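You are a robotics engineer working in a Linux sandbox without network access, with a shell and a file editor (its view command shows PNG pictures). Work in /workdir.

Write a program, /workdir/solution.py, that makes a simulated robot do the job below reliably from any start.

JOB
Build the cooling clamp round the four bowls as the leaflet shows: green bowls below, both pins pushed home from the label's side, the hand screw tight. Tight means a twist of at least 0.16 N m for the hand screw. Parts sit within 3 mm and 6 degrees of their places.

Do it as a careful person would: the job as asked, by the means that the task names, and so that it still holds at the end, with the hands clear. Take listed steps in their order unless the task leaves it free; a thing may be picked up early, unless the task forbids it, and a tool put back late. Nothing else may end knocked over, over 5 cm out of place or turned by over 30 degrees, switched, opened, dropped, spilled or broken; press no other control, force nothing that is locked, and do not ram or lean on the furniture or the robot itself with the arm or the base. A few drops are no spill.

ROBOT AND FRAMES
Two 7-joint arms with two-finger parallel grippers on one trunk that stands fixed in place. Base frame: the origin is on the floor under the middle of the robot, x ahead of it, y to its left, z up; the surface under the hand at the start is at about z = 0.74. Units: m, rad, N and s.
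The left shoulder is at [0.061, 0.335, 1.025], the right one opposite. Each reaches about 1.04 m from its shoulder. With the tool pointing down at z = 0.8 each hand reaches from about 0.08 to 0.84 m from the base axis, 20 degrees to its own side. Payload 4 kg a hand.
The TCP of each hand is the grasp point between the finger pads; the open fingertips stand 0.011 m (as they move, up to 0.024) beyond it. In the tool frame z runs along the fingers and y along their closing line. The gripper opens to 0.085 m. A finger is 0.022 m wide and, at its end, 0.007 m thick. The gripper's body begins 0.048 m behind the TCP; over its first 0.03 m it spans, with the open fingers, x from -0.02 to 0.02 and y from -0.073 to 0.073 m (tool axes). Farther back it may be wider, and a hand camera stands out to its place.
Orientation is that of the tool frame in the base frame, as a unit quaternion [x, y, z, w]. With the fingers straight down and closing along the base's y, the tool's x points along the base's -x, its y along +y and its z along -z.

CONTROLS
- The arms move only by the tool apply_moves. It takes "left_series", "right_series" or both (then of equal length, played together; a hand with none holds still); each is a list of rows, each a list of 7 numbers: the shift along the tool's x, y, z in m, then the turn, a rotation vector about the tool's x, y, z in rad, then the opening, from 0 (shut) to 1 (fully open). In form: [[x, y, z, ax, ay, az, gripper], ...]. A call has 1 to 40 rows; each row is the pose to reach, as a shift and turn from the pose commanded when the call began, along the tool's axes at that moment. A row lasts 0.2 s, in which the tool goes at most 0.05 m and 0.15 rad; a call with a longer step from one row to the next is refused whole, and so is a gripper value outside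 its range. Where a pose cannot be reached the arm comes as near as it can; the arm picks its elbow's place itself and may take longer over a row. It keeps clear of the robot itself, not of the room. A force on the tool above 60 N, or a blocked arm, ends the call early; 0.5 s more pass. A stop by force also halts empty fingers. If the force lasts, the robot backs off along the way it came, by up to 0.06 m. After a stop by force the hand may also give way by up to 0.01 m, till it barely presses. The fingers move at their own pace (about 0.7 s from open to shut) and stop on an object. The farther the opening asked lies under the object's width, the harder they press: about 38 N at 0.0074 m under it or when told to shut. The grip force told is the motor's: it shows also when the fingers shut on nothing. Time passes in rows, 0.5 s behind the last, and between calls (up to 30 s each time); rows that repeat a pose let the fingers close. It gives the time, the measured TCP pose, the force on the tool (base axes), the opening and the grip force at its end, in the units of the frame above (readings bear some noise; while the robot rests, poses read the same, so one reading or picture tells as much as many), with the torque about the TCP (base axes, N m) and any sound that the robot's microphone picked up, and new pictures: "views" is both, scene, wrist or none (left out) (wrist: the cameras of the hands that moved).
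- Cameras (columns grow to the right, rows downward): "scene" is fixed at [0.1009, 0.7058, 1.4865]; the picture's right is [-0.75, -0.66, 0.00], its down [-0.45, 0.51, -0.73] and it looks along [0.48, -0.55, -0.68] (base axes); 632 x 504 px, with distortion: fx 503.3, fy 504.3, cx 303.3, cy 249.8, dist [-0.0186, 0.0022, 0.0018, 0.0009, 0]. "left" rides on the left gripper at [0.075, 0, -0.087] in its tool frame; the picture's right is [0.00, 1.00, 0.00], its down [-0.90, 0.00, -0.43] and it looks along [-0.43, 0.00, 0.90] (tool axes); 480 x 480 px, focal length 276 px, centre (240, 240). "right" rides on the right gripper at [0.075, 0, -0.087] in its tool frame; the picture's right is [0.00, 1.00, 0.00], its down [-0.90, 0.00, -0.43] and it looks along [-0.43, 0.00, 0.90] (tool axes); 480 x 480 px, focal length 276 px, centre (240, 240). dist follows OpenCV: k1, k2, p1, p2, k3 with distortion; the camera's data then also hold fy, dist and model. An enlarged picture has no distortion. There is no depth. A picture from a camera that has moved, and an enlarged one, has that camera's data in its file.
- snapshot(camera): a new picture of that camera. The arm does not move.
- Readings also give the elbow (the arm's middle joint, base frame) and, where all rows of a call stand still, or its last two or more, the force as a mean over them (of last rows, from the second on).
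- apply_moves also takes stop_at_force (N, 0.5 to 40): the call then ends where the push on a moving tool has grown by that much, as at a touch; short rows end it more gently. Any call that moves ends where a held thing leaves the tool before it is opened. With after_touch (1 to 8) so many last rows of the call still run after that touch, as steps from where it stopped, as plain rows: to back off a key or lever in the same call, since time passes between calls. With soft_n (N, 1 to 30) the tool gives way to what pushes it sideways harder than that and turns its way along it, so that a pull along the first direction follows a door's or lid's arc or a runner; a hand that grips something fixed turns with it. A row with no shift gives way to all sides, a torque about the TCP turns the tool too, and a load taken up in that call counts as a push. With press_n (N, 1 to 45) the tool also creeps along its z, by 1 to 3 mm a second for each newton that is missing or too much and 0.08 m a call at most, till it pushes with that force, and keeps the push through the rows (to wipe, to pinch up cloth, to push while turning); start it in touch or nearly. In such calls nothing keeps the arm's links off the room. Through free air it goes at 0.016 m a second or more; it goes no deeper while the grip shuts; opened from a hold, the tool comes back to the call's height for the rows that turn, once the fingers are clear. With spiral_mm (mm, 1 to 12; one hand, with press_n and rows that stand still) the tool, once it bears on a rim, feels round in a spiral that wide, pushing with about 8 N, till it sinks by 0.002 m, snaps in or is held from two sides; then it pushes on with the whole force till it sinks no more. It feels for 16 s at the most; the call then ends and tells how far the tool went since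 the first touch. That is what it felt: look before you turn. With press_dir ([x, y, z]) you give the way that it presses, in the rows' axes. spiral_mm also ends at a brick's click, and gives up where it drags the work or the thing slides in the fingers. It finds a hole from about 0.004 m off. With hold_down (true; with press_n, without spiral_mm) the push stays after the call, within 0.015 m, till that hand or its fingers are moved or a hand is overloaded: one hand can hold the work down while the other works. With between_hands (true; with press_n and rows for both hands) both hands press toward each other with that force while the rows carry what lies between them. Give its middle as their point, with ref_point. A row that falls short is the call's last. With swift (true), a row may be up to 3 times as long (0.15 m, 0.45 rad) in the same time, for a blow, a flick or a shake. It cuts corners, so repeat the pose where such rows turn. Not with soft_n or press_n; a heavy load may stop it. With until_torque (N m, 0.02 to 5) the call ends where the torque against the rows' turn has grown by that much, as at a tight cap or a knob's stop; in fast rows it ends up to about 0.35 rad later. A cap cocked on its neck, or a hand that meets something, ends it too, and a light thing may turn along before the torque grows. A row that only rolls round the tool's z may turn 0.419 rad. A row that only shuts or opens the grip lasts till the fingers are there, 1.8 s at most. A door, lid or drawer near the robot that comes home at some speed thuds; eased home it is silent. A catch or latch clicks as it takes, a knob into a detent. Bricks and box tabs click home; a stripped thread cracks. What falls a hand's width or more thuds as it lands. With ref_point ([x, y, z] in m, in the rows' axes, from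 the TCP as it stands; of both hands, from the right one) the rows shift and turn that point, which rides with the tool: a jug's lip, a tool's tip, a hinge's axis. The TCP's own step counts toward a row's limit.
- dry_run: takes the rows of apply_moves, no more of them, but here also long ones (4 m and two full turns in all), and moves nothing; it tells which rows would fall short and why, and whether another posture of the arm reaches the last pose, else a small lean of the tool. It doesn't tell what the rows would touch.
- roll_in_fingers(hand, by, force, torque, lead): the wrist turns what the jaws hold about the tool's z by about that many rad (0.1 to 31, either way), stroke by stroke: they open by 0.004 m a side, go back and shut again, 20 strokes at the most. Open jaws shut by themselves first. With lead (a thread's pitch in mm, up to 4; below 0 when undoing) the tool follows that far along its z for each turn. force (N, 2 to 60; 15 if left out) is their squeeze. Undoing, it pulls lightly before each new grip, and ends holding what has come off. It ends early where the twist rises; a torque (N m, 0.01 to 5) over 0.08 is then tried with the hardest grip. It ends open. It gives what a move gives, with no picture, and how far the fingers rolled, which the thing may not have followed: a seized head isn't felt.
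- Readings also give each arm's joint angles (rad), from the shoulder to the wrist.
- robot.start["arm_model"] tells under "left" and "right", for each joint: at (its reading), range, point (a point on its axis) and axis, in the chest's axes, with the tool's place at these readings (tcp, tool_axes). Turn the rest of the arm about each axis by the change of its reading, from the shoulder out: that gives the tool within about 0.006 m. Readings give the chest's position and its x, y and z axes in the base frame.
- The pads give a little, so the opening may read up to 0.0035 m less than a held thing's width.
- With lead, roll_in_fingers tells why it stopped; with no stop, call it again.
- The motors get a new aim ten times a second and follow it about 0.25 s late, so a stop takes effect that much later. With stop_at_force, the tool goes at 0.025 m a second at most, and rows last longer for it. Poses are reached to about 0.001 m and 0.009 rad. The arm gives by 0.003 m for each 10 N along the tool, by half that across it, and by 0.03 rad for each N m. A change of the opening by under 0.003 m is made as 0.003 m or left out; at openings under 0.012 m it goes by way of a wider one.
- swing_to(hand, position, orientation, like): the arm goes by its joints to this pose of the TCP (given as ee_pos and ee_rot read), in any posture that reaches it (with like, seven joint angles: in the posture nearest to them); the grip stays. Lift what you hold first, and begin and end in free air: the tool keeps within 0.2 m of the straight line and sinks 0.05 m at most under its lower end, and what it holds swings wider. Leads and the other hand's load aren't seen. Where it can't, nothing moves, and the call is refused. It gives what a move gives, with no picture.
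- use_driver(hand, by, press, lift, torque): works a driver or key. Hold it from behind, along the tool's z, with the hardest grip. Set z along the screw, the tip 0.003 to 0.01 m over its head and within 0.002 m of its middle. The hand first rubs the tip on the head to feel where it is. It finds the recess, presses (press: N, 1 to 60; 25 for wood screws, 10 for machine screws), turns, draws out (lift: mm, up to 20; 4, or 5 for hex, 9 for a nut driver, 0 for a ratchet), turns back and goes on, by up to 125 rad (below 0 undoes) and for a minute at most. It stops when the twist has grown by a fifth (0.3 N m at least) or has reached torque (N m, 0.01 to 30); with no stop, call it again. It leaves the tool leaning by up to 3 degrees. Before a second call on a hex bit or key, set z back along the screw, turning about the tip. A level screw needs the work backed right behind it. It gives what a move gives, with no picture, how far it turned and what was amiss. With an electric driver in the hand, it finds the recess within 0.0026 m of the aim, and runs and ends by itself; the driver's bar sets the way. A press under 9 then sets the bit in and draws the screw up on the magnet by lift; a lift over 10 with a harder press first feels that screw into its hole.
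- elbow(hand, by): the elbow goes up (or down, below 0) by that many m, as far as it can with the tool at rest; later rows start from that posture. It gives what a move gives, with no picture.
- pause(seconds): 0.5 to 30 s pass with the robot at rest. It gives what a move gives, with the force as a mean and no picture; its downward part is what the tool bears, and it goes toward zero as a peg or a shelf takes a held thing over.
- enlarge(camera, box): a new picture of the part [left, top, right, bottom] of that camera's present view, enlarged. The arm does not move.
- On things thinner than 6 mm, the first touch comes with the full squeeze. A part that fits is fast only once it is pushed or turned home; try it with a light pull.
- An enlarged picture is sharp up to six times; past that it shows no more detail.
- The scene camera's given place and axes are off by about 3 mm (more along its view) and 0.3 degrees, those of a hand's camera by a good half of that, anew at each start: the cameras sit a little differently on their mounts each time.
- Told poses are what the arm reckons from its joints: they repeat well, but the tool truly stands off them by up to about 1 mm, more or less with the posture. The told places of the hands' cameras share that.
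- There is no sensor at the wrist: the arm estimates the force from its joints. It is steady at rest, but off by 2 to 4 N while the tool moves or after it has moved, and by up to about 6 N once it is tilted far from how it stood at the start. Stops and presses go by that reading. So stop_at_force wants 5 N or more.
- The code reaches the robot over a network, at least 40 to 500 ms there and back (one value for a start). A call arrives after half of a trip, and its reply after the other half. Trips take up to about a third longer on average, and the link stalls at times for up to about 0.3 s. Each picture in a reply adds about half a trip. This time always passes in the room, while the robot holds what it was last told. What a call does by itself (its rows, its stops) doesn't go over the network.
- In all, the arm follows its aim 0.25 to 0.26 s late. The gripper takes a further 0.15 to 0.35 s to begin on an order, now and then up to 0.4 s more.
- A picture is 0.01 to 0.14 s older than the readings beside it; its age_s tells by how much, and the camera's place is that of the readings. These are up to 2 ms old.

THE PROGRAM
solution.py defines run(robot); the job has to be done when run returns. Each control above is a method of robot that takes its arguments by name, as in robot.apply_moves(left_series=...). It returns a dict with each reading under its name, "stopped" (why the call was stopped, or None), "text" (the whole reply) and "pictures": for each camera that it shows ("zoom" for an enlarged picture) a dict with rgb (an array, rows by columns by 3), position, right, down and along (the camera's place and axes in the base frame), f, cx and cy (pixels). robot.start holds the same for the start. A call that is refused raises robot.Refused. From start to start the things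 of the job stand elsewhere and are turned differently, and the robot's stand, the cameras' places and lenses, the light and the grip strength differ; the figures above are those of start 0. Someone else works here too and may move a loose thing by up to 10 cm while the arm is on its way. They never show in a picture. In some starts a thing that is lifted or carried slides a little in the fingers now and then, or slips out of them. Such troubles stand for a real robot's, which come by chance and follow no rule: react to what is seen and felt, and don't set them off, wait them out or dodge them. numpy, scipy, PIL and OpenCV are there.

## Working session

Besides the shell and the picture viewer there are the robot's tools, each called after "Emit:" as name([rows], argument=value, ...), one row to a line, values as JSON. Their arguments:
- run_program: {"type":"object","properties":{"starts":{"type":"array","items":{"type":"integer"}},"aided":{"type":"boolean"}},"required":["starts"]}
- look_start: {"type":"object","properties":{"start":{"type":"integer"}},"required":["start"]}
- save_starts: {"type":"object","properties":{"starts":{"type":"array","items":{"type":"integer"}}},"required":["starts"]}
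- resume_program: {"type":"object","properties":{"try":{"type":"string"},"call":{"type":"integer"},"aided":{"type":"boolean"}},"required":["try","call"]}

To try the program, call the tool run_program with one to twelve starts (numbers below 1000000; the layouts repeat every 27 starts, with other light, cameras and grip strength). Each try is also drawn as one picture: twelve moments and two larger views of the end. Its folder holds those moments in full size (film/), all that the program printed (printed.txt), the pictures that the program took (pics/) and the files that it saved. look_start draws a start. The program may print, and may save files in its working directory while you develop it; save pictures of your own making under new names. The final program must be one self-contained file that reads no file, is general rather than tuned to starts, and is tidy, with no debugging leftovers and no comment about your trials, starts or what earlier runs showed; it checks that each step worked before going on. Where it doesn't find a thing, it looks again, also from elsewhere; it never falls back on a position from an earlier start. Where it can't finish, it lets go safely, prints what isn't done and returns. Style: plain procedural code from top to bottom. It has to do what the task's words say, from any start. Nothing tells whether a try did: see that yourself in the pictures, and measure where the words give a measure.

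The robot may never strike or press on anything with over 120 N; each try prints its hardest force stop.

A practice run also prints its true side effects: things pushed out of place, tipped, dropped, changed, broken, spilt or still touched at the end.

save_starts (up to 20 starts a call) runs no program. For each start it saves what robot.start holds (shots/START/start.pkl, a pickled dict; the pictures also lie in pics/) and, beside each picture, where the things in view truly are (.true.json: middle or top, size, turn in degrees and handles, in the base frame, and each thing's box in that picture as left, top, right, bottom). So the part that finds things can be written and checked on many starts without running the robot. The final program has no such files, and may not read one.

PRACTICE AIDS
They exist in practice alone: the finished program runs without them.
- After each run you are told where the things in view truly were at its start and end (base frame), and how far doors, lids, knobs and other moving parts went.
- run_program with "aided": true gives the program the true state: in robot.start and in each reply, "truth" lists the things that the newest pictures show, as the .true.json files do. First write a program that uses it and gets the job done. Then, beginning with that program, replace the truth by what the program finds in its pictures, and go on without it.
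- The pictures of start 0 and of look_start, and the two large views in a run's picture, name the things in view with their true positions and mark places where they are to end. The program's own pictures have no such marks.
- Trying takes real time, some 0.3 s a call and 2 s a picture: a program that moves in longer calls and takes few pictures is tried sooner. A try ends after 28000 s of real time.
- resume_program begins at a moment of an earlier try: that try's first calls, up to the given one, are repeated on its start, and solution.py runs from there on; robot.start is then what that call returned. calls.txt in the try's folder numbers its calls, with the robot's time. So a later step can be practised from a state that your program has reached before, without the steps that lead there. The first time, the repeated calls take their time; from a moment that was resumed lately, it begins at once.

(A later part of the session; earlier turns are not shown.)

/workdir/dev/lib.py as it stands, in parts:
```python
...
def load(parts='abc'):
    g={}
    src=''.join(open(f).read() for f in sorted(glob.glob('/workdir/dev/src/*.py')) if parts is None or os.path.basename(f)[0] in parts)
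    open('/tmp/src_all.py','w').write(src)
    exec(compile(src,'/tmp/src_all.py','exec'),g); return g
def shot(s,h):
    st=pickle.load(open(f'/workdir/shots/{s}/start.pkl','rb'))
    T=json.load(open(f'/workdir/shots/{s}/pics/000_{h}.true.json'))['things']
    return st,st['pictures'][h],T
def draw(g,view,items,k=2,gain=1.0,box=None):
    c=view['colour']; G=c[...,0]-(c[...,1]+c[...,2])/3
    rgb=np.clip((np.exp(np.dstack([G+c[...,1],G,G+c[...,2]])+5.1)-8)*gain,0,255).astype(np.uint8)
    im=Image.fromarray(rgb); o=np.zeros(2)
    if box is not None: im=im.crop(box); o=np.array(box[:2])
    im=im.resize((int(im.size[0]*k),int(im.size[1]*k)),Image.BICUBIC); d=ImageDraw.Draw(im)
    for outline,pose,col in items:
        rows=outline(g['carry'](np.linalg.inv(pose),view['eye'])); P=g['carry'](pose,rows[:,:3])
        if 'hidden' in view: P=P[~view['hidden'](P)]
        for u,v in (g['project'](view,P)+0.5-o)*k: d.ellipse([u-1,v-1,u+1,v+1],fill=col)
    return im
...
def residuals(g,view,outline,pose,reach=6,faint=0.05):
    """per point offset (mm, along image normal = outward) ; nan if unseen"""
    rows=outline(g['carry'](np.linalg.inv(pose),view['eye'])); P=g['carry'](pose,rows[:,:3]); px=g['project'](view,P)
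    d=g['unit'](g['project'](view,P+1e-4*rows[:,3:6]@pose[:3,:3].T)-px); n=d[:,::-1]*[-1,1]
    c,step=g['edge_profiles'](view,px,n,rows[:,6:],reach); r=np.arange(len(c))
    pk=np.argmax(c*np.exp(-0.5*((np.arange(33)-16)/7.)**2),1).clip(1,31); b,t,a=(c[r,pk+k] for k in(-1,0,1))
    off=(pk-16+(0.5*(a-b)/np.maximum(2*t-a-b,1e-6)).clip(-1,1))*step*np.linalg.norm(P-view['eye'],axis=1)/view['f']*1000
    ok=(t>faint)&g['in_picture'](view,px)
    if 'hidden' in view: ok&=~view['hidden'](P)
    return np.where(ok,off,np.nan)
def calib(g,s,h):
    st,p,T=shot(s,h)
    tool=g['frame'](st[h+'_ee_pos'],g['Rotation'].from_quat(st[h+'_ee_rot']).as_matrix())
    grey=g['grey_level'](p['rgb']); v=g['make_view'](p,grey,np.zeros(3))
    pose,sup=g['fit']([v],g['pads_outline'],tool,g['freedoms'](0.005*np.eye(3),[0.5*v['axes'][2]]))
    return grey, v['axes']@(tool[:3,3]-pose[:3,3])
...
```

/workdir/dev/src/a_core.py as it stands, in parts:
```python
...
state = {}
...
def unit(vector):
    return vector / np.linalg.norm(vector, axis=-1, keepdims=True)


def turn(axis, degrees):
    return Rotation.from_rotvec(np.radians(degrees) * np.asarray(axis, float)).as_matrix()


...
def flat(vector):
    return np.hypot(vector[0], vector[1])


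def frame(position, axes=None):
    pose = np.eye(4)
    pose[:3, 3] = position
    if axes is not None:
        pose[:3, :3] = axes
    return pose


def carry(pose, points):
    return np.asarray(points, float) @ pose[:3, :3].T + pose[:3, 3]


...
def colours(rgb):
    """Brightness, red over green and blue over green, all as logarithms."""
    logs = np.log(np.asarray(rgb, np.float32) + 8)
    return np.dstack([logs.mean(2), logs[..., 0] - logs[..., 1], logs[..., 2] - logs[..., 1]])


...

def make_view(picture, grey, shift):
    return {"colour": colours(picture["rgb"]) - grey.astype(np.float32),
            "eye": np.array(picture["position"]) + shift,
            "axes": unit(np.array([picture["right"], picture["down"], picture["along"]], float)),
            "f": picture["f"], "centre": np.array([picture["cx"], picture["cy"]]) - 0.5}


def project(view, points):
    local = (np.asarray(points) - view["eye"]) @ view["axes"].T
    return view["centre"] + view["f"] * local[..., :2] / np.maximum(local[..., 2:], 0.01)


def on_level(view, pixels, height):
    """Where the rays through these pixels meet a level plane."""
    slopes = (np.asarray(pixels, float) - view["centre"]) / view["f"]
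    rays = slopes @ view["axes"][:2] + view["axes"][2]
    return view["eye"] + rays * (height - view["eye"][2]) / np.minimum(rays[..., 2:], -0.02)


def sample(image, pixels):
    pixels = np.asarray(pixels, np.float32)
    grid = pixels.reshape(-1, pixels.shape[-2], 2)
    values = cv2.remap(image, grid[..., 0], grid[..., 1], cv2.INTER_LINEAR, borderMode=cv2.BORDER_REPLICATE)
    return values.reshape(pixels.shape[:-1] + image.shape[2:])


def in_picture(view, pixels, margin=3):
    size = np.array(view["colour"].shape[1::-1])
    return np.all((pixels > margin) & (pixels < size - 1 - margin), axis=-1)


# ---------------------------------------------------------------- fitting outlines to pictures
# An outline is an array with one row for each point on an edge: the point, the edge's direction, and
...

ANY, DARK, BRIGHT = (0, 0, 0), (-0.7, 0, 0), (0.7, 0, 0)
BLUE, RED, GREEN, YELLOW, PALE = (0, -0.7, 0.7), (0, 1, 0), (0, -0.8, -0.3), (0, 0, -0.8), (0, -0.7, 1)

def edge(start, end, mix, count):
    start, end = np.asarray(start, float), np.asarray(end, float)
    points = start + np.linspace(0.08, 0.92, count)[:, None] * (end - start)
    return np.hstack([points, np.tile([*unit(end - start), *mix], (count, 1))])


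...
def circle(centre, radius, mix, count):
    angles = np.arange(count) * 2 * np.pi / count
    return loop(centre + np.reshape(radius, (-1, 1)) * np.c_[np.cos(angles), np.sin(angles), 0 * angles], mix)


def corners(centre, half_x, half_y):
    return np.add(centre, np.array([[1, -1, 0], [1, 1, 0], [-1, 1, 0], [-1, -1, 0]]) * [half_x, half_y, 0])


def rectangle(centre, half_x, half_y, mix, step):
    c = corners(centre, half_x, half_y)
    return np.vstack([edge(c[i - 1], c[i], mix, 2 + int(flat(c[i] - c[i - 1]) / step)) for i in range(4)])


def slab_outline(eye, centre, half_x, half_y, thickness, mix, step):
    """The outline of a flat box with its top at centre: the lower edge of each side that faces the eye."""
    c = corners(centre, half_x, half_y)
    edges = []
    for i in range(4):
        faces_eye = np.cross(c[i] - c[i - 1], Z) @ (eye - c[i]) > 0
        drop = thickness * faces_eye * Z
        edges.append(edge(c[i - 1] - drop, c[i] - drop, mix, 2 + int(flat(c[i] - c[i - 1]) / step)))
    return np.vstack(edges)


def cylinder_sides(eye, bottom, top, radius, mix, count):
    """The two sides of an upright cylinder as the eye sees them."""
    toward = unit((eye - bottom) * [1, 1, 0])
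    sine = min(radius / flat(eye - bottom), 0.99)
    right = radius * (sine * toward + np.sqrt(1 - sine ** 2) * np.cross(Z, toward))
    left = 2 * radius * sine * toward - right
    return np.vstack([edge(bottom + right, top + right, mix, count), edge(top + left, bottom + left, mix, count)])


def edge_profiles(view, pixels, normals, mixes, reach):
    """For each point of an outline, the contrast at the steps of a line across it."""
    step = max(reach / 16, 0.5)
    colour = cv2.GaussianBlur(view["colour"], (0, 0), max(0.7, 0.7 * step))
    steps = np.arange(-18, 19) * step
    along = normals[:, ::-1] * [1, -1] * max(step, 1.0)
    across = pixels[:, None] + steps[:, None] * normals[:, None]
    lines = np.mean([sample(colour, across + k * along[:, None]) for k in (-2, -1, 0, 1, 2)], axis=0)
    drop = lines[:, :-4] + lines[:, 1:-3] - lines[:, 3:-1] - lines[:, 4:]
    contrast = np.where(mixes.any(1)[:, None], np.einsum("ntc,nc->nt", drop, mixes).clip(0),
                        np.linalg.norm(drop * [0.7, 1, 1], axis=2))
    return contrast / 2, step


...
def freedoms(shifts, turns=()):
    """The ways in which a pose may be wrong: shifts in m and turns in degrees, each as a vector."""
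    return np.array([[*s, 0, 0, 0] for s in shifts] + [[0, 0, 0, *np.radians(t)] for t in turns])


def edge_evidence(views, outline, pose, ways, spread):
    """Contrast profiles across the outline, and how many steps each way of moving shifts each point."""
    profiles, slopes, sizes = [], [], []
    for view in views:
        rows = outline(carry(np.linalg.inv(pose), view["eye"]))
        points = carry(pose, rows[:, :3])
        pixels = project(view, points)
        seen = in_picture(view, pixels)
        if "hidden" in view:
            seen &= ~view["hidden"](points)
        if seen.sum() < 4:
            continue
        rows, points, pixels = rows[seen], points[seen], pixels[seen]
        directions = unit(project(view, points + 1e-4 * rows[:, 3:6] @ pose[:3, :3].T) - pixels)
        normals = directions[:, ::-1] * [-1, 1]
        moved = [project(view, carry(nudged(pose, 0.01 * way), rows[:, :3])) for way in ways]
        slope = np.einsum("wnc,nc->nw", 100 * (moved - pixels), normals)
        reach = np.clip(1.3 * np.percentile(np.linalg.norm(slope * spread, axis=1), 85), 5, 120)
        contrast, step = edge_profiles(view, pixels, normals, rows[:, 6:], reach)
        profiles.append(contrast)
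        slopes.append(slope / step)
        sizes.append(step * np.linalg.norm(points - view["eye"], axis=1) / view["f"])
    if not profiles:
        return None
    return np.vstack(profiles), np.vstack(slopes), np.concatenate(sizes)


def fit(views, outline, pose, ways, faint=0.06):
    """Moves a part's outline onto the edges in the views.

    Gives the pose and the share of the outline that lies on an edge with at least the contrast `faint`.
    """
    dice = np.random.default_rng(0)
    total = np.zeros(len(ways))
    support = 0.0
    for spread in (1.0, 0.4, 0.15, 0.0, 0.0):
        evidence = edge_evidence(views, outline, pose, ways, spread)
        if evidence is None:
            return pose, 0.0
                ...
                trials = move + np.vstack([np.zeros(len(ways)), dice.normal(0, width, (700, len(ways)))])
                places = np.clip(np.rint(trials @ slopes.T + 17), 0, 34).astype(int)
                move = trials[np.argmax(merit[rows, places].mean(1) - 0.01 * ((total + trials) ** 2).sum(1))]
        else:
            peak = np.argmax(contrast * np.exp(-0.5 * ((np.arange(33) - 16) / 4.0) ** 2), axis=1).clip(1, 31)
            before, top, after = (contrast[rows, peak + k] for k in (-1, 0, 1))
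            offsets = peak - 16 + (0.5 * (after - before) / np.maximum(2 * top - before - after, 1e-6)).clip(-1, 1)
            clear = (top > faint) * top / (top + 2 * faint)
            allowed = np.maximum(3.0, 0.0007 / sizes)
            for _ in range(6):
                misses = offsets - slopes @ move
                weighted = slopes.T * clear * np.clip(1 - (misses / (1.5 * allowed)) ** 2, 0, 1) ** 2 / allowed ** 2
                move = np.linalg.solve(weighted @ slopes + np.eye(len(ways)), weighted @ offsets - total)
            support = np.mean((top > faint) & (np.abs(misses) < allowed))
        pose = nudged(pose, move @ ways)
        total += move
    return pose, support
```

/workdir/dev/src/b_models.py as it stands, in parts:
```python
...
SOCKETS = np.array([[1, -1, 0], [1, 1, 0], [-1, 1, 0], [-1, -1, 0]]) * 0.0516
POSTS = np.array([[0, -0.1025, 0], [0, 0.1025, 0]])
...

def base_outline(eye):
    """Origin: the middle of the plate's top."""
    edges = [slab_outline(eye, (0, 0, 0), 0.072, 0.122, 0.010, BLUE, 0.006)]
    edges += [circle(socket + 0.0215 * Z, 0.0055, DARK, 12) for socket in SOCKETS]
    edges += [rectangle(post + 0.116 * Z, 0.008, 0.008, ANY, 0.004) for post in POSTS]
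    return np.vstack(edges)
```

View /tmp/a.png

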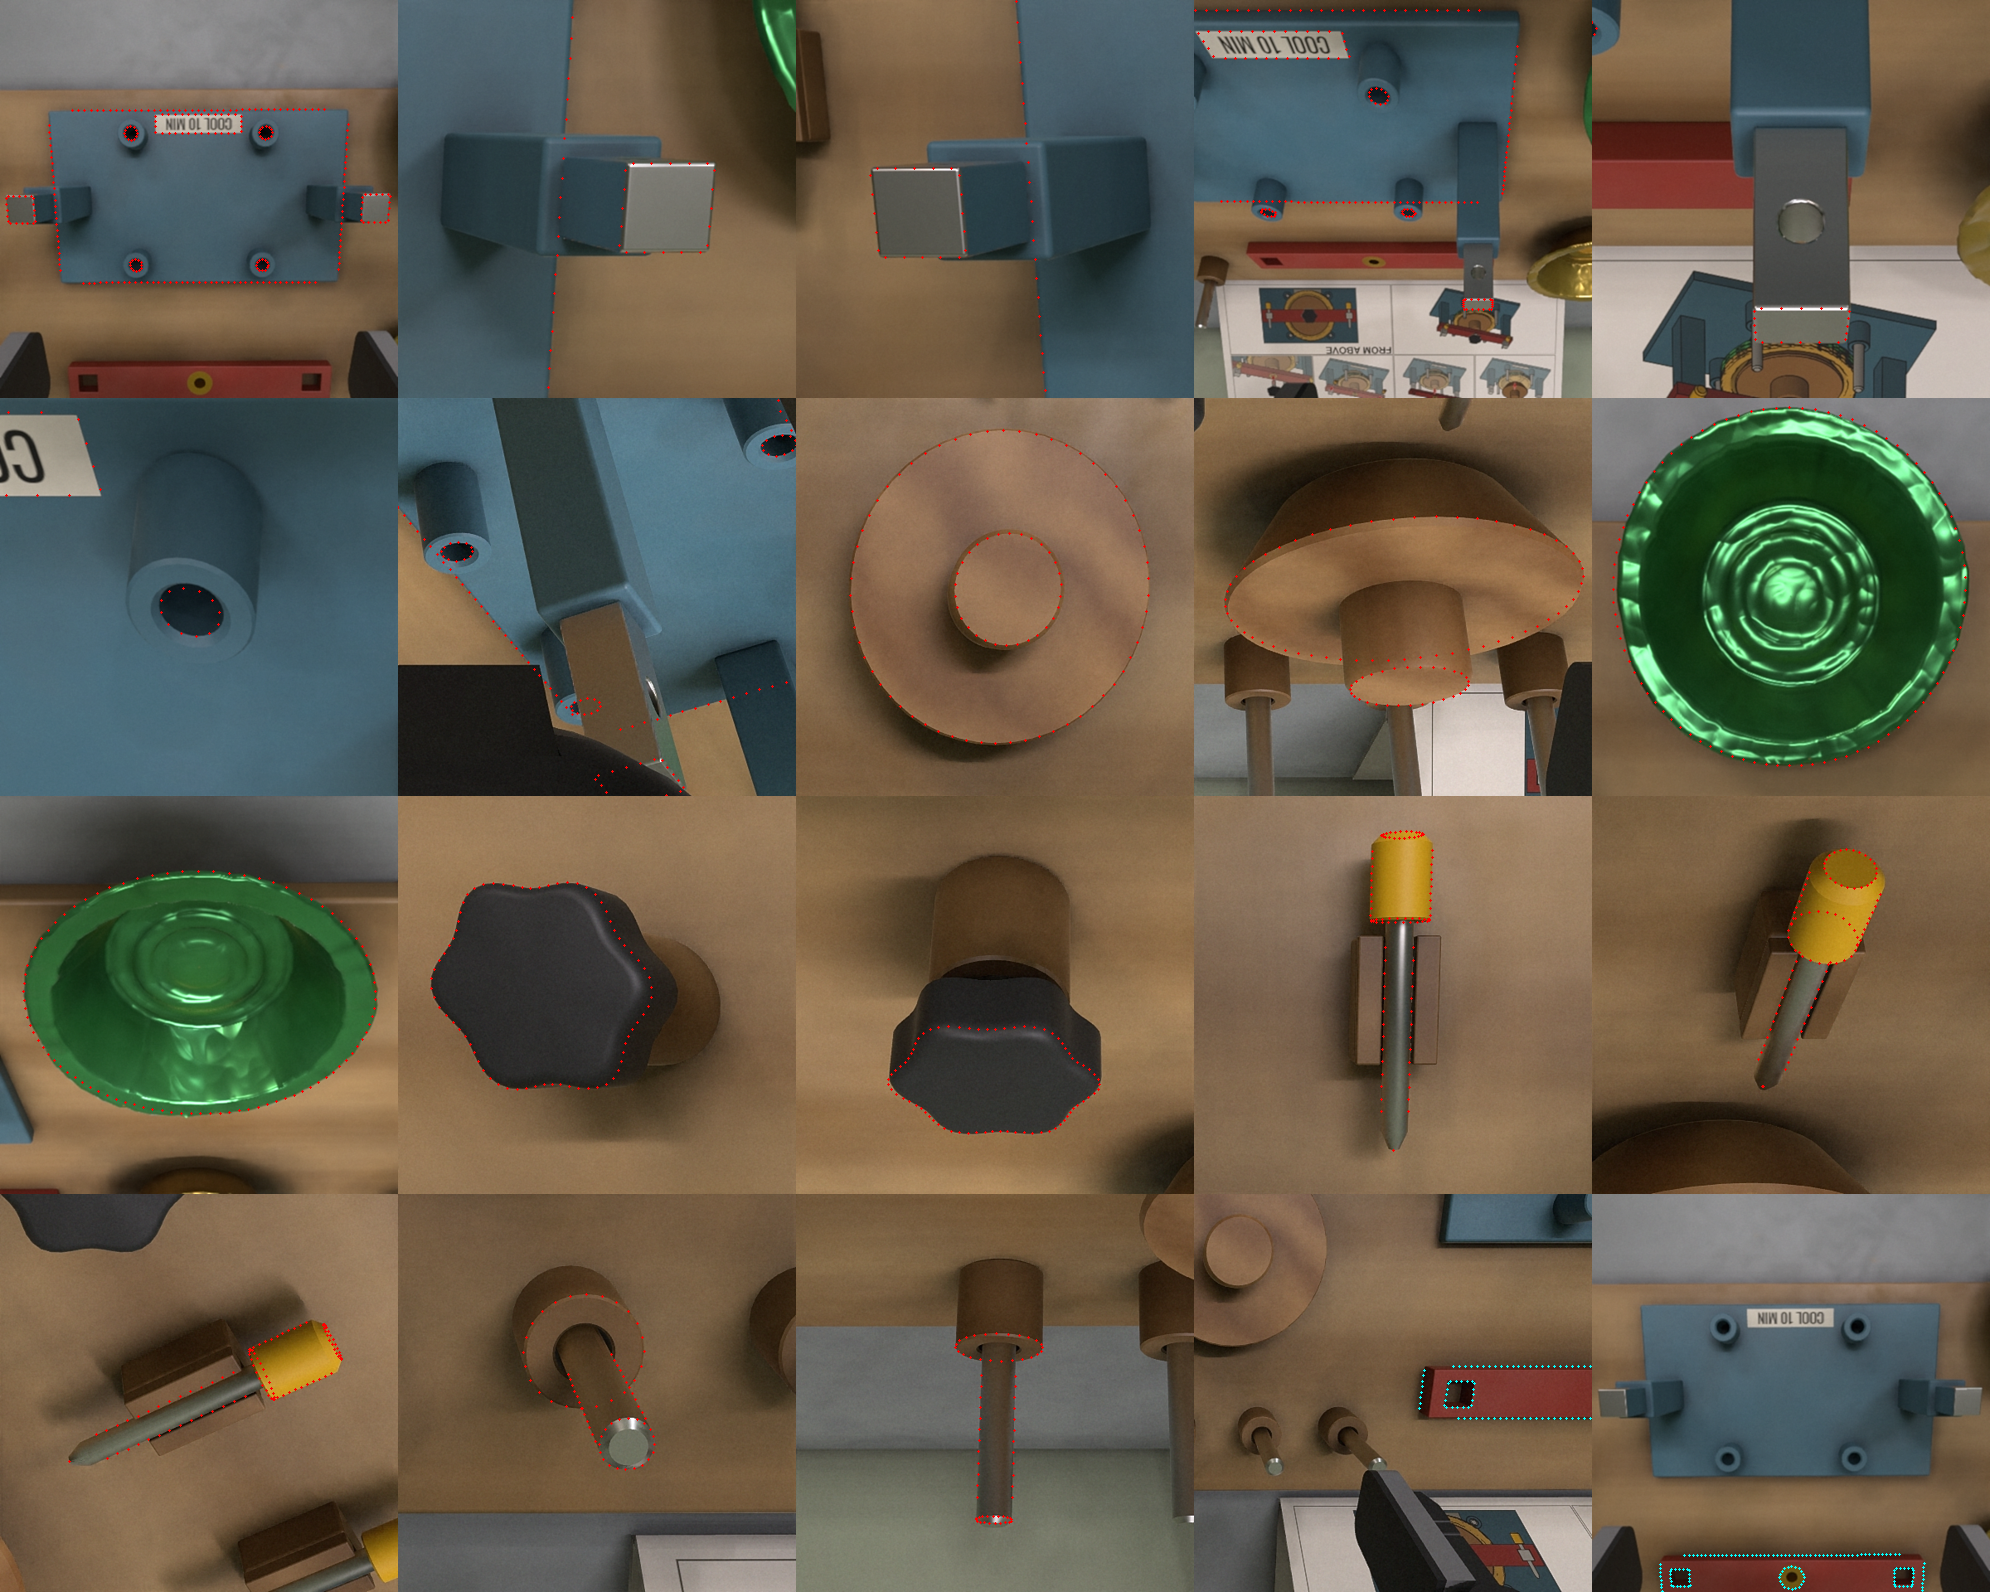

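```bash
cd /workdir; python3 - <<'E'
s=open('dev/src/a_core.py').read()
a=s.index('def corners(centre');b=s.index('def edge_profiles')
s=s[:a]+'''def rectangle(centre, half_x, half_y, mix, step):
    c = np.add(centre, np.array([[1, -1, 0], [1, 1, 0], [-1, 1, 0], [-1, -1, 0]]) * [half_x, half_y, 0])
    return np.vstack([edge(c[i - 1], c[i], mix, 2 + int(flat(c[i] - c[i - 1]) / step)) for i in range(4)])


def prism_ends(eye, section, bottom, top):
    """The stretches of an upright prism's two end faces that bound it as the eye sees it."""
    front = np.sum((eye - section[:, :3]) * np.cross(section[:, 3:6], Z), axis=1) > 0
    ends = []
    for height, face_shows in ((top, eye[2] > top), (bottom, eye[2] < bottom)):
        rows = section[front != face_shows].copy()
        rows[:, 2] = height
        rows[:, 3:6] *= 1 if eye[2] > height else -1
        ends.append(rows)
    return np.vstack(ends)


def cylinder_sides(eye, radius, bottom, top, mix, count):
    """The two sides of a cylinder round the z axis as the eye sees them."""
    toward = unit(eye * [1, 1, 0] + 1e-9)
    sine = min(radius / (flat(eye) + 1e-9), 0.99)
    right = radius * (sine * toward + np.sqrt(1 - sine ** 2) * np.cross(Z, toward))
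    left = 2 * radius * sine * toward - right
    return np.vstack([edge(bottom * Z + right, top * Z + right, mix, count),
                      edge(top * Z + left, bottom * Z + left, mix, count)])


'''+s[b:]
a=s.index('def make_view');b=s.index('def project')
s=s[:a]+'''def make_view(picture, grey, shift):
    """A picture ready for measuring. "cover" holds the height of whatever is known to block each pixel."""
    return {"colour": colours(picture["rgb"]) - grey.astype(np.float32),
            "cover": np.zeros(picture["rgb"].shape[:2], np.float32),
            "eye": np.array(picture["position"]) + shift,
            "axes": unit(np.array([picture["right"], picture["down"], picture["along"]], float)),
            "f": picture["f"], "centre": np.array([picture["cx"], picture["cy"]]) - 0.5}


'''+s[b:]
a=s.index('def on_level');b=s.index('def sample')
s=s[:a]+s[b:]
a=s.index('def in_picture');b=s.index('# ---------------------------------------------------------------- fitting')
s=s[:a]+'''def nearest(image, pixels):
    column, row = np.moveaxis(np.rint(pixels).astype(int), -1, 0)
    return image[row.clip(0, image.shape[0] - 1), column.clip(0, image.shape[1] - 1)]


def visible(view, points, pixels):
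    inside = np.all((pixels > 3) & (pixels < np.array(view["cover"].shape[::-1]) - 4), axis=-1)
    return inside & (nearest(view["cover"], pixels) < points[..., 2] + 0.002)


def paint(image, pixels, value):
    hull = cv2.convexHull(np.rint(pixels).clip(-20000, 20000).astype(np.int32))
    np.maximum(image, cv2.fillConvexPoly(np.zeros_like(image), hull, float(value)), out=image)


def behind(view, solids):
    """The view with the pixels that these solids block marked as covered."""
    cover = view["cover"].copy()
    for points in solids:
        ahead = (points - view["eye"]) @ view["axes"][2] > 0.02
        if ahead.sum() > 2:
            paint(cover, project(view, points[ahead]), points[:, 2].max())
    return {**view, "cover": cover}


'''+s[b:]
s=s.replace('''        seen = in_picture(view, pixels)
        if "hidden" in view:
            seen &= ~view["hidden"](points)
''','''        seen = visible(view, points, pixels)
''')
s=s.replace('def fit(views, outline, pose, ways, faint=0.06):','def fit(views, outline, pose, ways, faint=0.06, slack=0.0006):')
s=s.replace('allowed = np.maximum(3.0, 0.0007 / sizes)','allowed = np.maximum(2.5, slack / sizes)')
s=s.replace('''    Gives the pose and the share of the outline that lies on an edge with at least the contrast `faint`.''','''    Gives the pose, and the share of the outline in sight that lies within `slack` of an edge
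    with more than the contrast `faint`.''')
s=s.replace('''    if not profiles:
        return None''','''    if sum(map(len, profiles)) < 12:
        return None''')
open('dev/src/a_core.py','w').write(s)

s=open('dev/src/b_models.py').read()
a=s.index('def base_outline')
s=s[:a].replace('0.0516','0.0515').replace('0.1025','0.102')+'''def base_outline(eye):
    """Origin: the middle of the plate's top. The label is on the side of -x."""
    edges = [prism_ends(eye, rectangle(0 * Z, 0.0716, 0.1215, BLUE, 0.007), -0.010, -0.0006),
             rectangle((-0.0609, 0, -0.0003), 0.0072, 0.0351, PALE_ON_BLUE, 0.007)]
    edges += [circle(socket + 0.0228 * Z, 0.005, DARK, 10) for socket in SOCKETS]
    edges += [rectangle(post + 0.1155 * Z, 0.0078, 0.0078, ANY, 0.0045) for post in POSTS]
    return np.vstack(edges)


def rod_outline(eye):
    """Origin: the middle of the lower end."""
    return np.vstack([cylinder_sides(eye, 0.005, 0.001, 0.074, ANY, 16),
                      prism_ends(eye, circle(0 * Z, 0.0047, ANY, 24), 0.0004, 0.0746)])


def standing_rod_outline(eye):
    """A rod in its holder."""
    return np.vstack([cylinder_sides(eye, 0.005, 0.03, 0.074, ANY, 5), circle(0.0745 * Z, 0.0048, PALE, 20),
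                      circle(0.0247 * Z, 0.013, ANY, 16)])


def green_outline(eye):
    """Origin: the middle of the rim."""
    return circle(0 * Z, 0.0656, GREEN, 72)


def gold_outline(eye):
    return circle(0 * Z, 0.0656, YELLOW, 72)


def former_outline(eye):
    """Origin: the middle of the knob's top."""
    return np.vstack([circle(-0.027 * Z, 0.0516, ANY, 56), circle(0 * Z, 0.0167, ANY, 24)])


def yoke_outline(eye):
    """Origin: the middle of the top face, with y along the bar."""
    edges = [prism_ends(eye, rectangle(0 * Z, 0.0159, 0.1196, RED, 0.0065), -0.0138, -0.0003),
             circle(0 * Z, 0.0112, BRASS_ON_RED, 20)]
    return np.vstack(edges + [rectangle(post, 0.0087, 0.0087, ANY, 0.005) for post in POSTS])


def pin_outline(eye):
    """Origin: where the shaft leaves the head. The tip is on the side of -z."""
    return np.vstack([prism_ends(eye, circle(0 * Z, 0.0062, YELLOW, 20), 0.0002, 0.0168),
                      cylinder_sides(eye, 0.0064, 0, 0.016, YELLOW, 6),
                      cylinder_sides(eye, 0.003, -0.046, -0.004, ANY, 10)])


def screw_outline(eye):
    """Origin: the middle of the knob's top, with a lobe along x."""
    lobes = 0.0185 + 0.00136 * np.cos(np.arange(72) * np.pi / 6)
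    return prism_ends(eye, circle(0 * Z, lobes, DARK, 72), -0.0135, -0.0008)


# ---------------------------------------------------------------- the room that the parts take up

def drum(radius, bottom, top, centre=0 * Z, top_radius=None):
    return np.vstack([circle(centre + bottom * Z, radius, ANY, 16),
                      circle(centre + top * Z, top_radius or radius, ANY, 16)])[:, :3]


def block(low, high):
    return np.array(np.meshgrid(*zip(low, high))).reshape(3, -1).T


BOWL_SOLID = [drum(0.039, -0.033, 0.001, top_radius=0.068)]
SOLIDS = {
    "base": [block((-0.072, -0.122, -0.01), (0.072, 0.122, 0))]
            + [block(post - (0.012, 0.012, 0), post + (0.012, 0.012, 0.082)) for post in POSTS]
            + [block(post + (-0.008, -0.008, 0.082), post + (0.008, 0.008, 0.116)) for post in POSTS]
            + [drum(0.011, 0, 0.024, socket) for socket in SOCKETS],
    "rod": [drum(0.0055, 0, 0.075)],
    "green bowl": BOWL_SOLID,
    "gold bowl": BOWL_SOLID,
    "former": [drum(0.036, -0.056, -0.027, top_radius=0.053), drum(0.0185, -0.027, 0)],
    "yoke": [block((-0.016, y, -0.014), (0.016, y + 0.04, 0)) for y in np.arange(-0.12, 0.1, 0.04)],
    "pin": [drum(0.007, 0, 0.018), drum(0.0035, -0.05, 0)],
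    "screw": [drum(0.02, -0.014, 0), drum(0.0045, -0.042, -0.014)],
}


def solids_of(kind, pose):
    return [carry(pose, points) for points in SOLIDS[kind]]


def fingertip(gap):
    """How far the fingertips stand beyond the TCP."""
    return 0.0235 - 0.0125 * (gap / 0.085) ** 1.7


def finger_solids(gap):
    """The fingers and the palm in the tool's frame."""
    inner, tip = gap / 2, fingertip(gap)
    pad = block((-0.0115, inner, tip - 0.038), (0.0115, inner + 0.0075, tip))
    back = np.vstack([block((-0.008, inner + 0.005, tip - 0.014), (0.008, inner + 0.014, tip - 0.008)),
                      block((-0.014, inner, tip - 0.052), (0.014, inner + 0.022, tip - 0.036))])
    links = np.vstack([block((-0.02, inner, tip - 0.05), (0.02, inner + 0.033, tip - 0.047)),
                       block((-0.02, 0.005, -0.075), (0.02, 0.064 + 0.11 * gap, -0.06))])
    palm = block((-0.02, -0.03, -0.075), (0.02, 0.03, -0.048))
    return [part * [1, side, 1] for part in (pad, back, links) for side in (1, -1)] + [palm]
'''
open('dev/src/b_models.py','w').write(s)
s=open('dev/src/a_core.py').read()
s=s.replace('''BLUE, RED, GREEN, YELLOW, PALE = (0, -0.7, 0.7), (0, 1, 0), (0, -0.8, -0.3), (0, 0, -0.8), (0, -0.7, 1)''','''BLUE, RED, GREEN, YELLOW = (0, -0.7, 0.7), (0, 1, 0), (0, -0.8, -0.3), (0, 0, -0.8)
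PALE, PALE_ON_BLUE, BRASS_ON_RED = (0.3, -0.7, 0.7), (0.4, 0.6, 0), (0.2, -0.6, -0.6)''').replace("ANY, DARK, BRIGHT = (0, 0, 0), (-0.7, 0, 0), (0.7, 0, 0)","ANY, DARK = (0, 0, 0), (-0.7, 0, 0)")
open('dev/src/a_core.py','w').write(s)
s=open('dev/lib.py').read()
s=s.replace("if 'hidden' in view: P=P[~view['hidden'](P)]","P=P[g['visible'](view,P,g['project'](view,P))]")
s=s.replace("ok=(t>faint)&g['in_picture'](view,px)\n    if 'hidden' in view: ok&=~view['hidden'](P)","ok=(t>faint)&g['visible'](view,P,px)")
open('dev/lib.py','w').write(s)
E
cat > dev/src/c_find.py <<'E'


# ---------------------------------------------------------------- finding parts in a view

# For each kind of part: its outline, a point on it, the colour that shows there (limits for brightness,
# red over green and blue over green), the faintest edge that counts, and how true the outline is (m).
LOOKS = {
    "base": (base_outline, (0, 0.09, 0), ((-2, 1), (-1, -0.17), (-0.08, 1)), 0.08, 0.0006),
    "rod": (rod_outline, (0, 0, 0.073), ((-1.2, 2), (-0.2, 0.15), (-0.28, 0.2)), 0.04, 0.0005),
    "green bowl": (green_outline, (0, 0, -0.01), ((-3, 2), (-2, -0.1), (-2, -0.1)), 0.1, 0.0014),
    "gold bowl": (gold_outline, (0, 0, -0.01), ((-3, 2), (0, 0.4), (-2, -0.42)), 0.08, 0.0014),
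    "former": (former_outline, (0, 0, 0), ((-1.2, 0.5), (0.12, 0.45), (-0.62, -0.18)), 0.025, 0.0008),
    "yoke": (yoke_outline, (0, 0.05, 0), ((-2, 1), (0.55, 3), (-0.4, 1)), 0.1, 0.0006),
    "pin": (pin_outline, (0, 0, 0.009), ((-1, 1), (0.05, 0.45), (-3, -0.75)), 0.05, 0.0005),
    "screw": (screw_outline, (0, 0, -0.003), ((-3, -0.65), (-0.13, 0.13), (-0.17, 0.17)), 0.1, 0.0007),
}


def has_colour(view, kind, points):
    pixels = project(view, points)
    low, high = np.transpose(LOOKS[kind][2])
    colour = nearest(cv2.blur(view["colour"], (3, 3)), pixels)
    return visible(view, points, pixels) & np.all((colour > low) & (colour < high), axis=-1)


def scan(view, kind, outline, rests, step=0.002):
    """Slides the part over the work area in each of its resting poses and gives the best matches."""
    colour = cv2.GaussianBlur(view["colour"], (0, 0), 1.2)
    slope_x, slope_y = (cv2.Sobel(colour, cv2.CV_32F, dx, 1 - dx) / 2 for dx in (1, 0))
    grid = np.array(np.meshgrid(np.arange(*state["area"][0], step), np.arange(*state["area"][1], step), 0))
    grid = grid.reshape(3, -1).T
    faint = LOOKS[kind][3]
    matches = []
    for rest in rests:
        shifts = grid[has_colour(view, kind, grid + carry(rest, LOOKS[kind][1]))]
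        tiles = np.floor(shifts[:, 0] / 0.04) * 1000 + np.floor(shifts[:, 1] / 0.04)
        for tile in np.unique(tiles):
            here = shifts[tiles == tile]
            pose = frame(here.mean(0)) @ rest
            rows = outline(carry(np.linalg.inv(pose), view["eye"]))
            rows = rows[::1 + len(rows) // 70]
            middle = carry(pose, rows[:, :3])
            along = unit(project(view, middle + 1e-4 * rows[:, 3:6] @ pose[:3, :3].T) - project(view, middle))
            points = here[:, None] + carry(rest, rows[:, :3])
            pixels = project(view, points)
            dx, dy = nearest(slope_x, pixels), nearest(slope_y, pixels)
            across, lengthwise = dx * along[:, 1:] - dy * along[:, :1], dx * along[:, :1] + dy * along[:, 1:]
            mixes = rows[:, 6:]
            contrast = np.where(mixes.any(1), (across * mixes).sum(2) - np.abs((lengthwise * mixes).sum(2)),
                                np.linalg.norm(across, axis=2) - 1.5 * np.linalg.norm(lengthwise, axis=2)).clip(0)
            seen = visible(view, points, pixels)
            score = (seen * contrast / (contrast + faint)).sum(1) / np.maximum(seen.sum(1), 0.7 * len(rows))
            matches.append((score.max(), frame(here[score.argmax()]) @ rest))
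    best = []
    for score, pose in sorted(matches, key=lambda match: -match[0]):
        middle = carry(pose, SOLIDS[kind][0].mean(0))
        if score > 0.2 and len(best) < 8 and all(flat(middle - other) > 0.02 for other, _, _ in best):
            best.append((middle, score, pose))
    return [(score, pose) for _, score, pose in best]


def fit_part(views, kind, pose, ways, outline=None):
    return fit(views, outline or LOOKS[kind][0], pose, ways, *LOOKS[kind][3:])
E
cat > /tmp/t4.py <<'E'
import sys,time,warnings; sys.path.insert(0,'/workdir/dev'); warnings.simplefilter('ignore')
from lib import *
g=load(); globals().update({k:v for k,v in g.items() if not k.startswith('__')})
state['area']=((0.3,0.84),(-0.55,0.72))
B=0.752
RESTS={'base':[frame((0,0,B+.01),turn(Z,a)) for a in range(-30,31,3)],'rod':[frame((0,0,B))],'green bowl':[frame((0,0,B+.0325))],'gold bowl':[frame((0,0,B+.0325))],
 'former':[frame((0,0,B+.056))],'yoke':[frame((0,0,B+.014),turn(Z,a)) for a in range(-90,90,3)],'pin':[frame((0,0,B+.015),turn(Z,a)@turn(Y,-90)) for a in range(0,360,10)],'screw':[frame((0,0,B+.046),turn(Z,a)) for a in range(0,60,15)]}
NAME={'base':'clamp base','rod':'guide rod','green bowl':'green foil bowl','gold bowl':'gold foil bowl','former':'wooden former','yoke':'yoke bar','pin':'locking pin','screw':'hand screw'}
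import collections; G=collections.defaultdict(list);F=collections.defaultdict(list);TT=collections.defaultdict(float)
for s in range(0,27,3):
  for h in('left','right'):
    st,p,T=shot(s,h); T=[t for hh in('left','right','scene') for t in shot(s,hh)[2]]
    tool=frame(st[h+'_ee_pos'],Rotation.from_quat(st[h+'_ee_rot']).as_matrix())
    grey,off=calib(g,s,h); v=make_view(p,grey,np.array([p['right'],p['down'],p['along']]).T@off)
    v=behind(v,[carry(tool,q) for q in finger_solids(.085)])
    for k in RESTS:
        o=standing_rod_outline if k=='rod' else LOOKS[k][0]
        t=time.process_time(); c=scan(v,k,o,RESTS[k],0.004 if k in('base','yoke') else 0.002); TT[k]+=(time.process_time()-t)/18
        for sc,pose in c:
            pose,sup=fit_part([v],k,pose,freedoms([.003*X,.003*Y,.003*Z],[3*Z]+([5*X,5*Y] if 'bowl' in k else [])),o)
            c0=carry(pose,(0,0,-.016)) if k=='pin' else pose[:3,3]
            d=min([flat(c0-np.array(t['centre'])) for t in T if t['name']==NAME[k]]+[1])
            (G if d<0.012 else F)[k].append((sc,sup,d*1000,s))
np.set_printoptions(precision=2)
for k in RESTS:
    a=np.array(G[k]).reshape(-1,4);b=np.array(F[k]).reshape(-1,4)
    print(k,round(TT[k],2),len(a),'true sc',np.sort(a[:,0])[:6],'sup',np.sort(a[:,1])[:6],'err',np.sort(a[:,2])[-3:],'\n   false',len(b),np.sort(b[:,0])[-5:],np.sort(b[:,1])[-5:])
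E
python3 /tmp/t4.py
```

```text
base 1.07 11 true sc [0.68 0.72 0.72 0.72 0.72 0.72] sup [0.85 0.91 0.91 0.92 0.93 0.94] err [2.02 2.05 3.13] 
   false 85 [0.36 0.37 0.37 0.39 0.41] [0.4  0.41 0.42 0.42 0.43]
rod 0.42 33 true sc [0.36 0.37 0.39 0.4  0.4  0.4 ] sup [0.59 0.59 0.59 0.63 0.63 0.63] err [3.32 4.81 6.84] 
   false 111 [0.49 0.5  0.5  0.52 0.53] [0.7  0.76 0.78 0.78 0.8 ]
green bowl 0.09 10 true sc [0.56 0.83 0.83 0.85 0.85 0.86] sup [0.86 0.94 0.94 0.96 0.96 0.96] err [2.08 2.29 3.03] 
   false 7 [0.21 0.21 0.21 0.22 0.23] [0.18 0.19 0.21 0.24 0.33]
gold bowl 0.13 14 true sc [0.28 0.31 0.58 0.68 0.68 0.69] sup [0.88 0.89 0.95 0.96 0.97 0.98] err [5.57 6.73 7.95] 
   false 42 [0.29 0.3  0.3  0.31 0.34] [0.35 0.37 0.37 0.5  0.71]
former 0.34 14 true sc [0.64 0.68 0.7  0.7  0.72 0.74] sup [0.85 0.86 0.9  0.91 0.91 0.93] err [1.43 1.93 2.17] 
   false 130 [0.64 0.64 0.65 0.66 0.66] [0.69 0.7  0.72 0.73 0.73]
yoke 0.9 34 true sc [0.24 0.27 0.32 0.32 0.33 0.33] sup [0.36 0.38 0.39 0.39 0.39 0.4 ] err [5.93 6.01 9.54] 
   false 103 [0.48 0.48 0.49 0.5  0.55] [0.77 0.77 0.79 0.84 0.85]
pin 3.04 30 true sc [0.63 0.75 0.76 0.77 0.77 0.77] sup [0.71 0.73 0.73 0.73 0.74 0.75] err [3.65 4.89 5.49] 
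   false 71 [0.66 0.67 0.67 0.69 0.69] [0.77 0.77 0.77 0.8  0.82]
screw 0.27 9 true sc [0.73 0.75 0.75 0.77 0.78 0.78] sup [1. 1. 1. 1. 1. 1.] err [0.84 0.96 1.67] 
   false 109 [0.39 0.4  0.4  0.4  0.46] [0.6  0.65 0.68 0.71 0.73]
```

```bash
cd /workdir; grep -h -i -m6 "reach\|short" runs/0*/printed.txt | cut -c1-420 | head -12; tail -32 runs/012_start0/solution.py; tail -14 runs/014_start0/solution.py; grep -h "roll\|twist" runs/01[34]*/printed.txt | cut -c1-500 | head -8
```

```text
187.9 l  err [-3.  -0.9 50.9] [0. 7. 4.] at [0.3973, 0.2491, 0.8769] F [1.0, -1.5, -1.8] T [0.13, 0.05, 0.13] gap 0.0297 0.0  ['left hand out of reach, approached as far as the arm can: row 1 (row 1: joint 4 at its end (1 is at the shoulder); short by 0.021 m and 0.0 rad)']
189.2 l  err [-19.2  -1.1  76.3] [-2.  7.  4.] at [0.4011, 0.2489, 0.8677] F [0.0, 0.3, -3.2] T [-0.08, -0.19, -0.1] gap 0.0297 0.0  ['left hand out of reach, approached as far as the arm can: row 2 (row 2: joint 4 at its end (1 is at the shoulder); short by 0.01 m and 0.0 rad)']
200.0 l  err [ 2.4 -1.4 37.5] [ 5. 15.  3.] at [0.4026, 0.2486, 0.8635] F [1.1, -0.2, -2.5] T [-0.08, -0.04, -0.19] gap 0.03 0.0  ['left hand out of reach, approached as far as the arm can: row 1 (row 1: joint 4 at its end (1 is at the shoulder); short by 0.016 m and 0.0 rad)']
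201.6 l  err [ 19.5  -1.2 -11.9] [  4. 273.   5.] at [0.4026, 0.2488, 0.8635] F [1.2, -0.2, -2.5] T [-0.11, -0.03, -0.17] gap 0.03 0.1  ['left hand out of reach, approached as far as the arm can: row 1 (row 1: joint 4 at its end (1 is at the shoulder); short by 0.008 m and 0.087 rad)']
202.8 l  err [13.1 -2.2 45.5] [  5. 277.   3.] at [0.4033, 0.2478, 0.8638] F [1.9, -0.5, -1.4] T [-0.07, 0.05, -0.03] gap 0.03 0.1  ['left hand out of reach, approached as far as the arm can: row 1 (row 1: joint 4 at its end (1 is at the shoulder); short by 0.015 m and 0.087 rad)']
203.8 l  err [-14.6  -2.6  72.4] [  9. 269.   5.] at [0.4039, 0.2474, 0.8624] F [0.2, -2.0, -2.1] T [0.22, 0.01, 0.1] gap 0.03 0.1  ['left hand out of reach, approached as far as the arm can: row 1 (row 1: joint 4 at its end (1 is at the shoulder); short by 0.008 m and 0.035 rad)']
dict_keys(['stopped', 'text', 'every row is in reach', 'truth', 'pictures']) every row is in reach
left hand would fall short: row 1 (row 1: joint 4 at its end (1 is at the shoulder); short by 0.077 m and 0.873 rad; another posture of the arm reaches the last pose)
277.0 l  err [   4.4 -318.1   35.8] [ -2.  -1. 663.] at [0.4487, 0.2, 0.9686] F [1.7, -0.4, -0.2] T [-0.07, 0.14, -0.06] gap 0.0255 0.0  ['left hand out of reach, approached as far as the arm can: row 5 (row 5: joint 4 at its end (1 is at the shoulder); short by 0.007 m and 0.017 rad)']
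278.6 l  err [   4.5 -316.7  154.8] [ -2.  -1. 655.] at [0.4488, 0.2014, 0.9676] F [2.7, -1.1, -1.6] T [0.1, 0.07, 0.12] gap 0.0255 0.0  ['left hand out of reach, approached as far as the arm can: row 1 (row 1: joint 4 at its end (1 is at the shoulder); short by 0.037 m and 0.07 rad)']
280.2 l  err [ -12.1 -286.2  178.3] [  7.   4. 636.] at [0.4513, 0.2091, 0.9643] F [3.7, -2.4, -2.8] T [0.12, 0.06, 0.05] gap 0.0255 0.1  ['left hand out of reach, approached as far as the arm can: row 2 (row 2: joint 4 at its end (1 is at the shoulder); short by 0.011 m and 0.017 rad)']
341.5 r  err [-90.9   0.2   3.9] [  73. -233.  870.] at [0.6191, 0.0302, 0.9499] F [-1.0, 1.8, -2.2] T [-0.19, -0.05, 0.02] gap 0.0605 0.0  ['right hand out of reach, approached as far as the arm can: row 7 (row 7: joint 4 at its end (1 is at the shoulder); short by 0.009 m and 0.087 rad)']
        x.go(o,press_n=20,press_dir=[0,0,-1],hold=5,hold_down=True,tag='hold')
        x.zoom(h,T+[0.05,0,0],0.02,'before');x.tr('pin')
        x.zoom('scene',C+[0,0,0.95],0.25,'scene')
        for k in range(6):
            x.go(h,d=[0.009,0,0],step=0.0015,hold=0,stop_at_force=30)
            print('   other',x.st[o+'_ee_pos'],x.st[o+'_ft_force'])
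            if x.st['stopped']: break
        x.zoom(h,T+[0.05,0,0],0.03,'in');x.tr('pin');x.tr('base')
        x.go(h,T+off+[0.06,0,0],step=0.002,stop_at_force=30,hold=0)
        x.zoom(h,T+[0.05,0,0],0.03,'in');x.tr('pin');x.tr('base')
        x.grip(h,0.03)
        x.go(h,d=[-0.02,0,0.08],hold=3);x.sync(h)
        x.grip(o,0.05)
        x.go(o,d=[0,0,0.1],hold=3);x.sync(o)
        x.zoom(h,T+[0.05,0,0],0.05,'out');x.tr('pin');x.tr('yoke')
        x.go(h,park[h],look_R(),hold=3);x.sync(h)
        x.go(o,park[o],look_R(),hold=3);x.sync(o)
    h='right'
    R=look_R(0,0)
    S=np.array([0.505,y0-0.33,0.784+0.021])
    x.go(h,S+[0,0,0.15],R,g=0.7,hold=3);x.sync(h)
    x.go(h,S+[0,0,0.04],R,hold=2)
    x.go(h,S,R,step=0.01,hold=2)
    x.grip(h,0)
    x.go(h,d=[0,0,0.04],step=0.01)
    x.go(h,d=[0,0,0.11],step=0.01)
    x.zoom(h,x.pose(h)[0]+[0,0,-0.025],0.04,'held');x.tr('screw')
    x.go(h,C+[0,0,0.95],hold=2)
    x.go(h,C+[0,0,0.858+0.049+0.004],hold=3)
    x.zoom(h,C+[0,0,0.865],0.03,'above');x.tr('screw')
    x.go(h,d=[0,0,-0.03],step=0.002,stop_at_force=6,hold=0)
    x.zoom(h,C+[0,0,0.865],0.03,'on');x.tr('screw')
    C=np.array([0.551,y0,0])
    for k in range(3):
        x.st=robot.roll_in_fingers(hand=h,by=25,force=25,lead=1.5,torque=0.24);x.rep(h,'roll');x.sync(h);print(x.st['right_joint angles'],x.st['right_ee_rot'])
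        x.zoom(h,C+[0,0,0.875],0.04,'rolled');x.tr('screw');x.tr('bowl');x.tr('former');x.tr('yoke')
        if x.st['stopped']: break
    x.g[h]=0.65
    x.go(h,R=x.cmd[h][1]*Rot.from_rotvec([0,0,-1.047]))
    x.grip(h,0)
    for k in range(8):
        x.go(h,R=x.cmd[h][1]*Rot.from_rotvec([0,0,0.03]),rstep=0.01,hold=3);print(x.st['right_mean force'])
        if abs(x.st['right_wrist_torque'][2])>0.4: break
    x.zoom(h,C+[0,0,0.875],0.04,'rolled');x.tr('screw')
    x.grip(h,0.06)
    x.go(h,d=[0,0,0.1])
573.6 r roll at [0.5499, 0.0306, 0.8936] F [0.9, 0.1, -1.4] T [0.04, 0.19, -0.09] gap 0.058 0.0  ['fingers rolled: 6.283', 'strokes: 3']
608.6 r roll at [0.551, 0.0299, 0.8927] F [-0.8, 2.2, -2.5] T [-0.27, 0.1, 0.02] gap 0.058 0.1  ['fingers rolled: 6.283', 'strokes: 4']
643.6 r roll at [0.5514, 0.0296, 0.8915] F [0.9, 1.5, -1.5] T [-0.11, 0.19, -0.06] gap 0.058 0.0  ['fingers rolled: 6.283', 'strokes: 4']
dict_keys(['stopped', 'text', 'time', 'left_ee_pos', 'left_ee_rot', 'left_ft_force', 'left_mean force', 'left_wrist_torque', 'left_finger_gap', 'left_grip_force', 'left_joint angles', 'left_elbow', 'right_ee_pos', 'right_ee_rot', 'right_ft_force', 'right_mean force', 'right_wrist_torque', 'right_finger_gap', 'right_grip_force', 'right_joint angles', 'right_elbow', 'chest position', 'chest axes', 'fingers rolled', 'strokes', 'truth', 'pictures'])
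711.0 r roll at [0.5514, 0.0297, 0.8902] F [0.7, 1.9, -2.0] T [-0.21, 0.16, -0.09] gap 0.058 0.0  ['fingers rolled: 15.01', 'strokes: 6']
750.6 r roll at [0.5511, 0.0306, 0.8906] F [-0.4, -0.6, -1.1] T [0.17, -0.05, -0.12] gap 0.0577 0.1 the twist at the wrist rose to the torque asked for ['fingers rolled: 3.368', 'strokes: 4', 'stopped: the twist at the wrist rose to the torque asked for']
```

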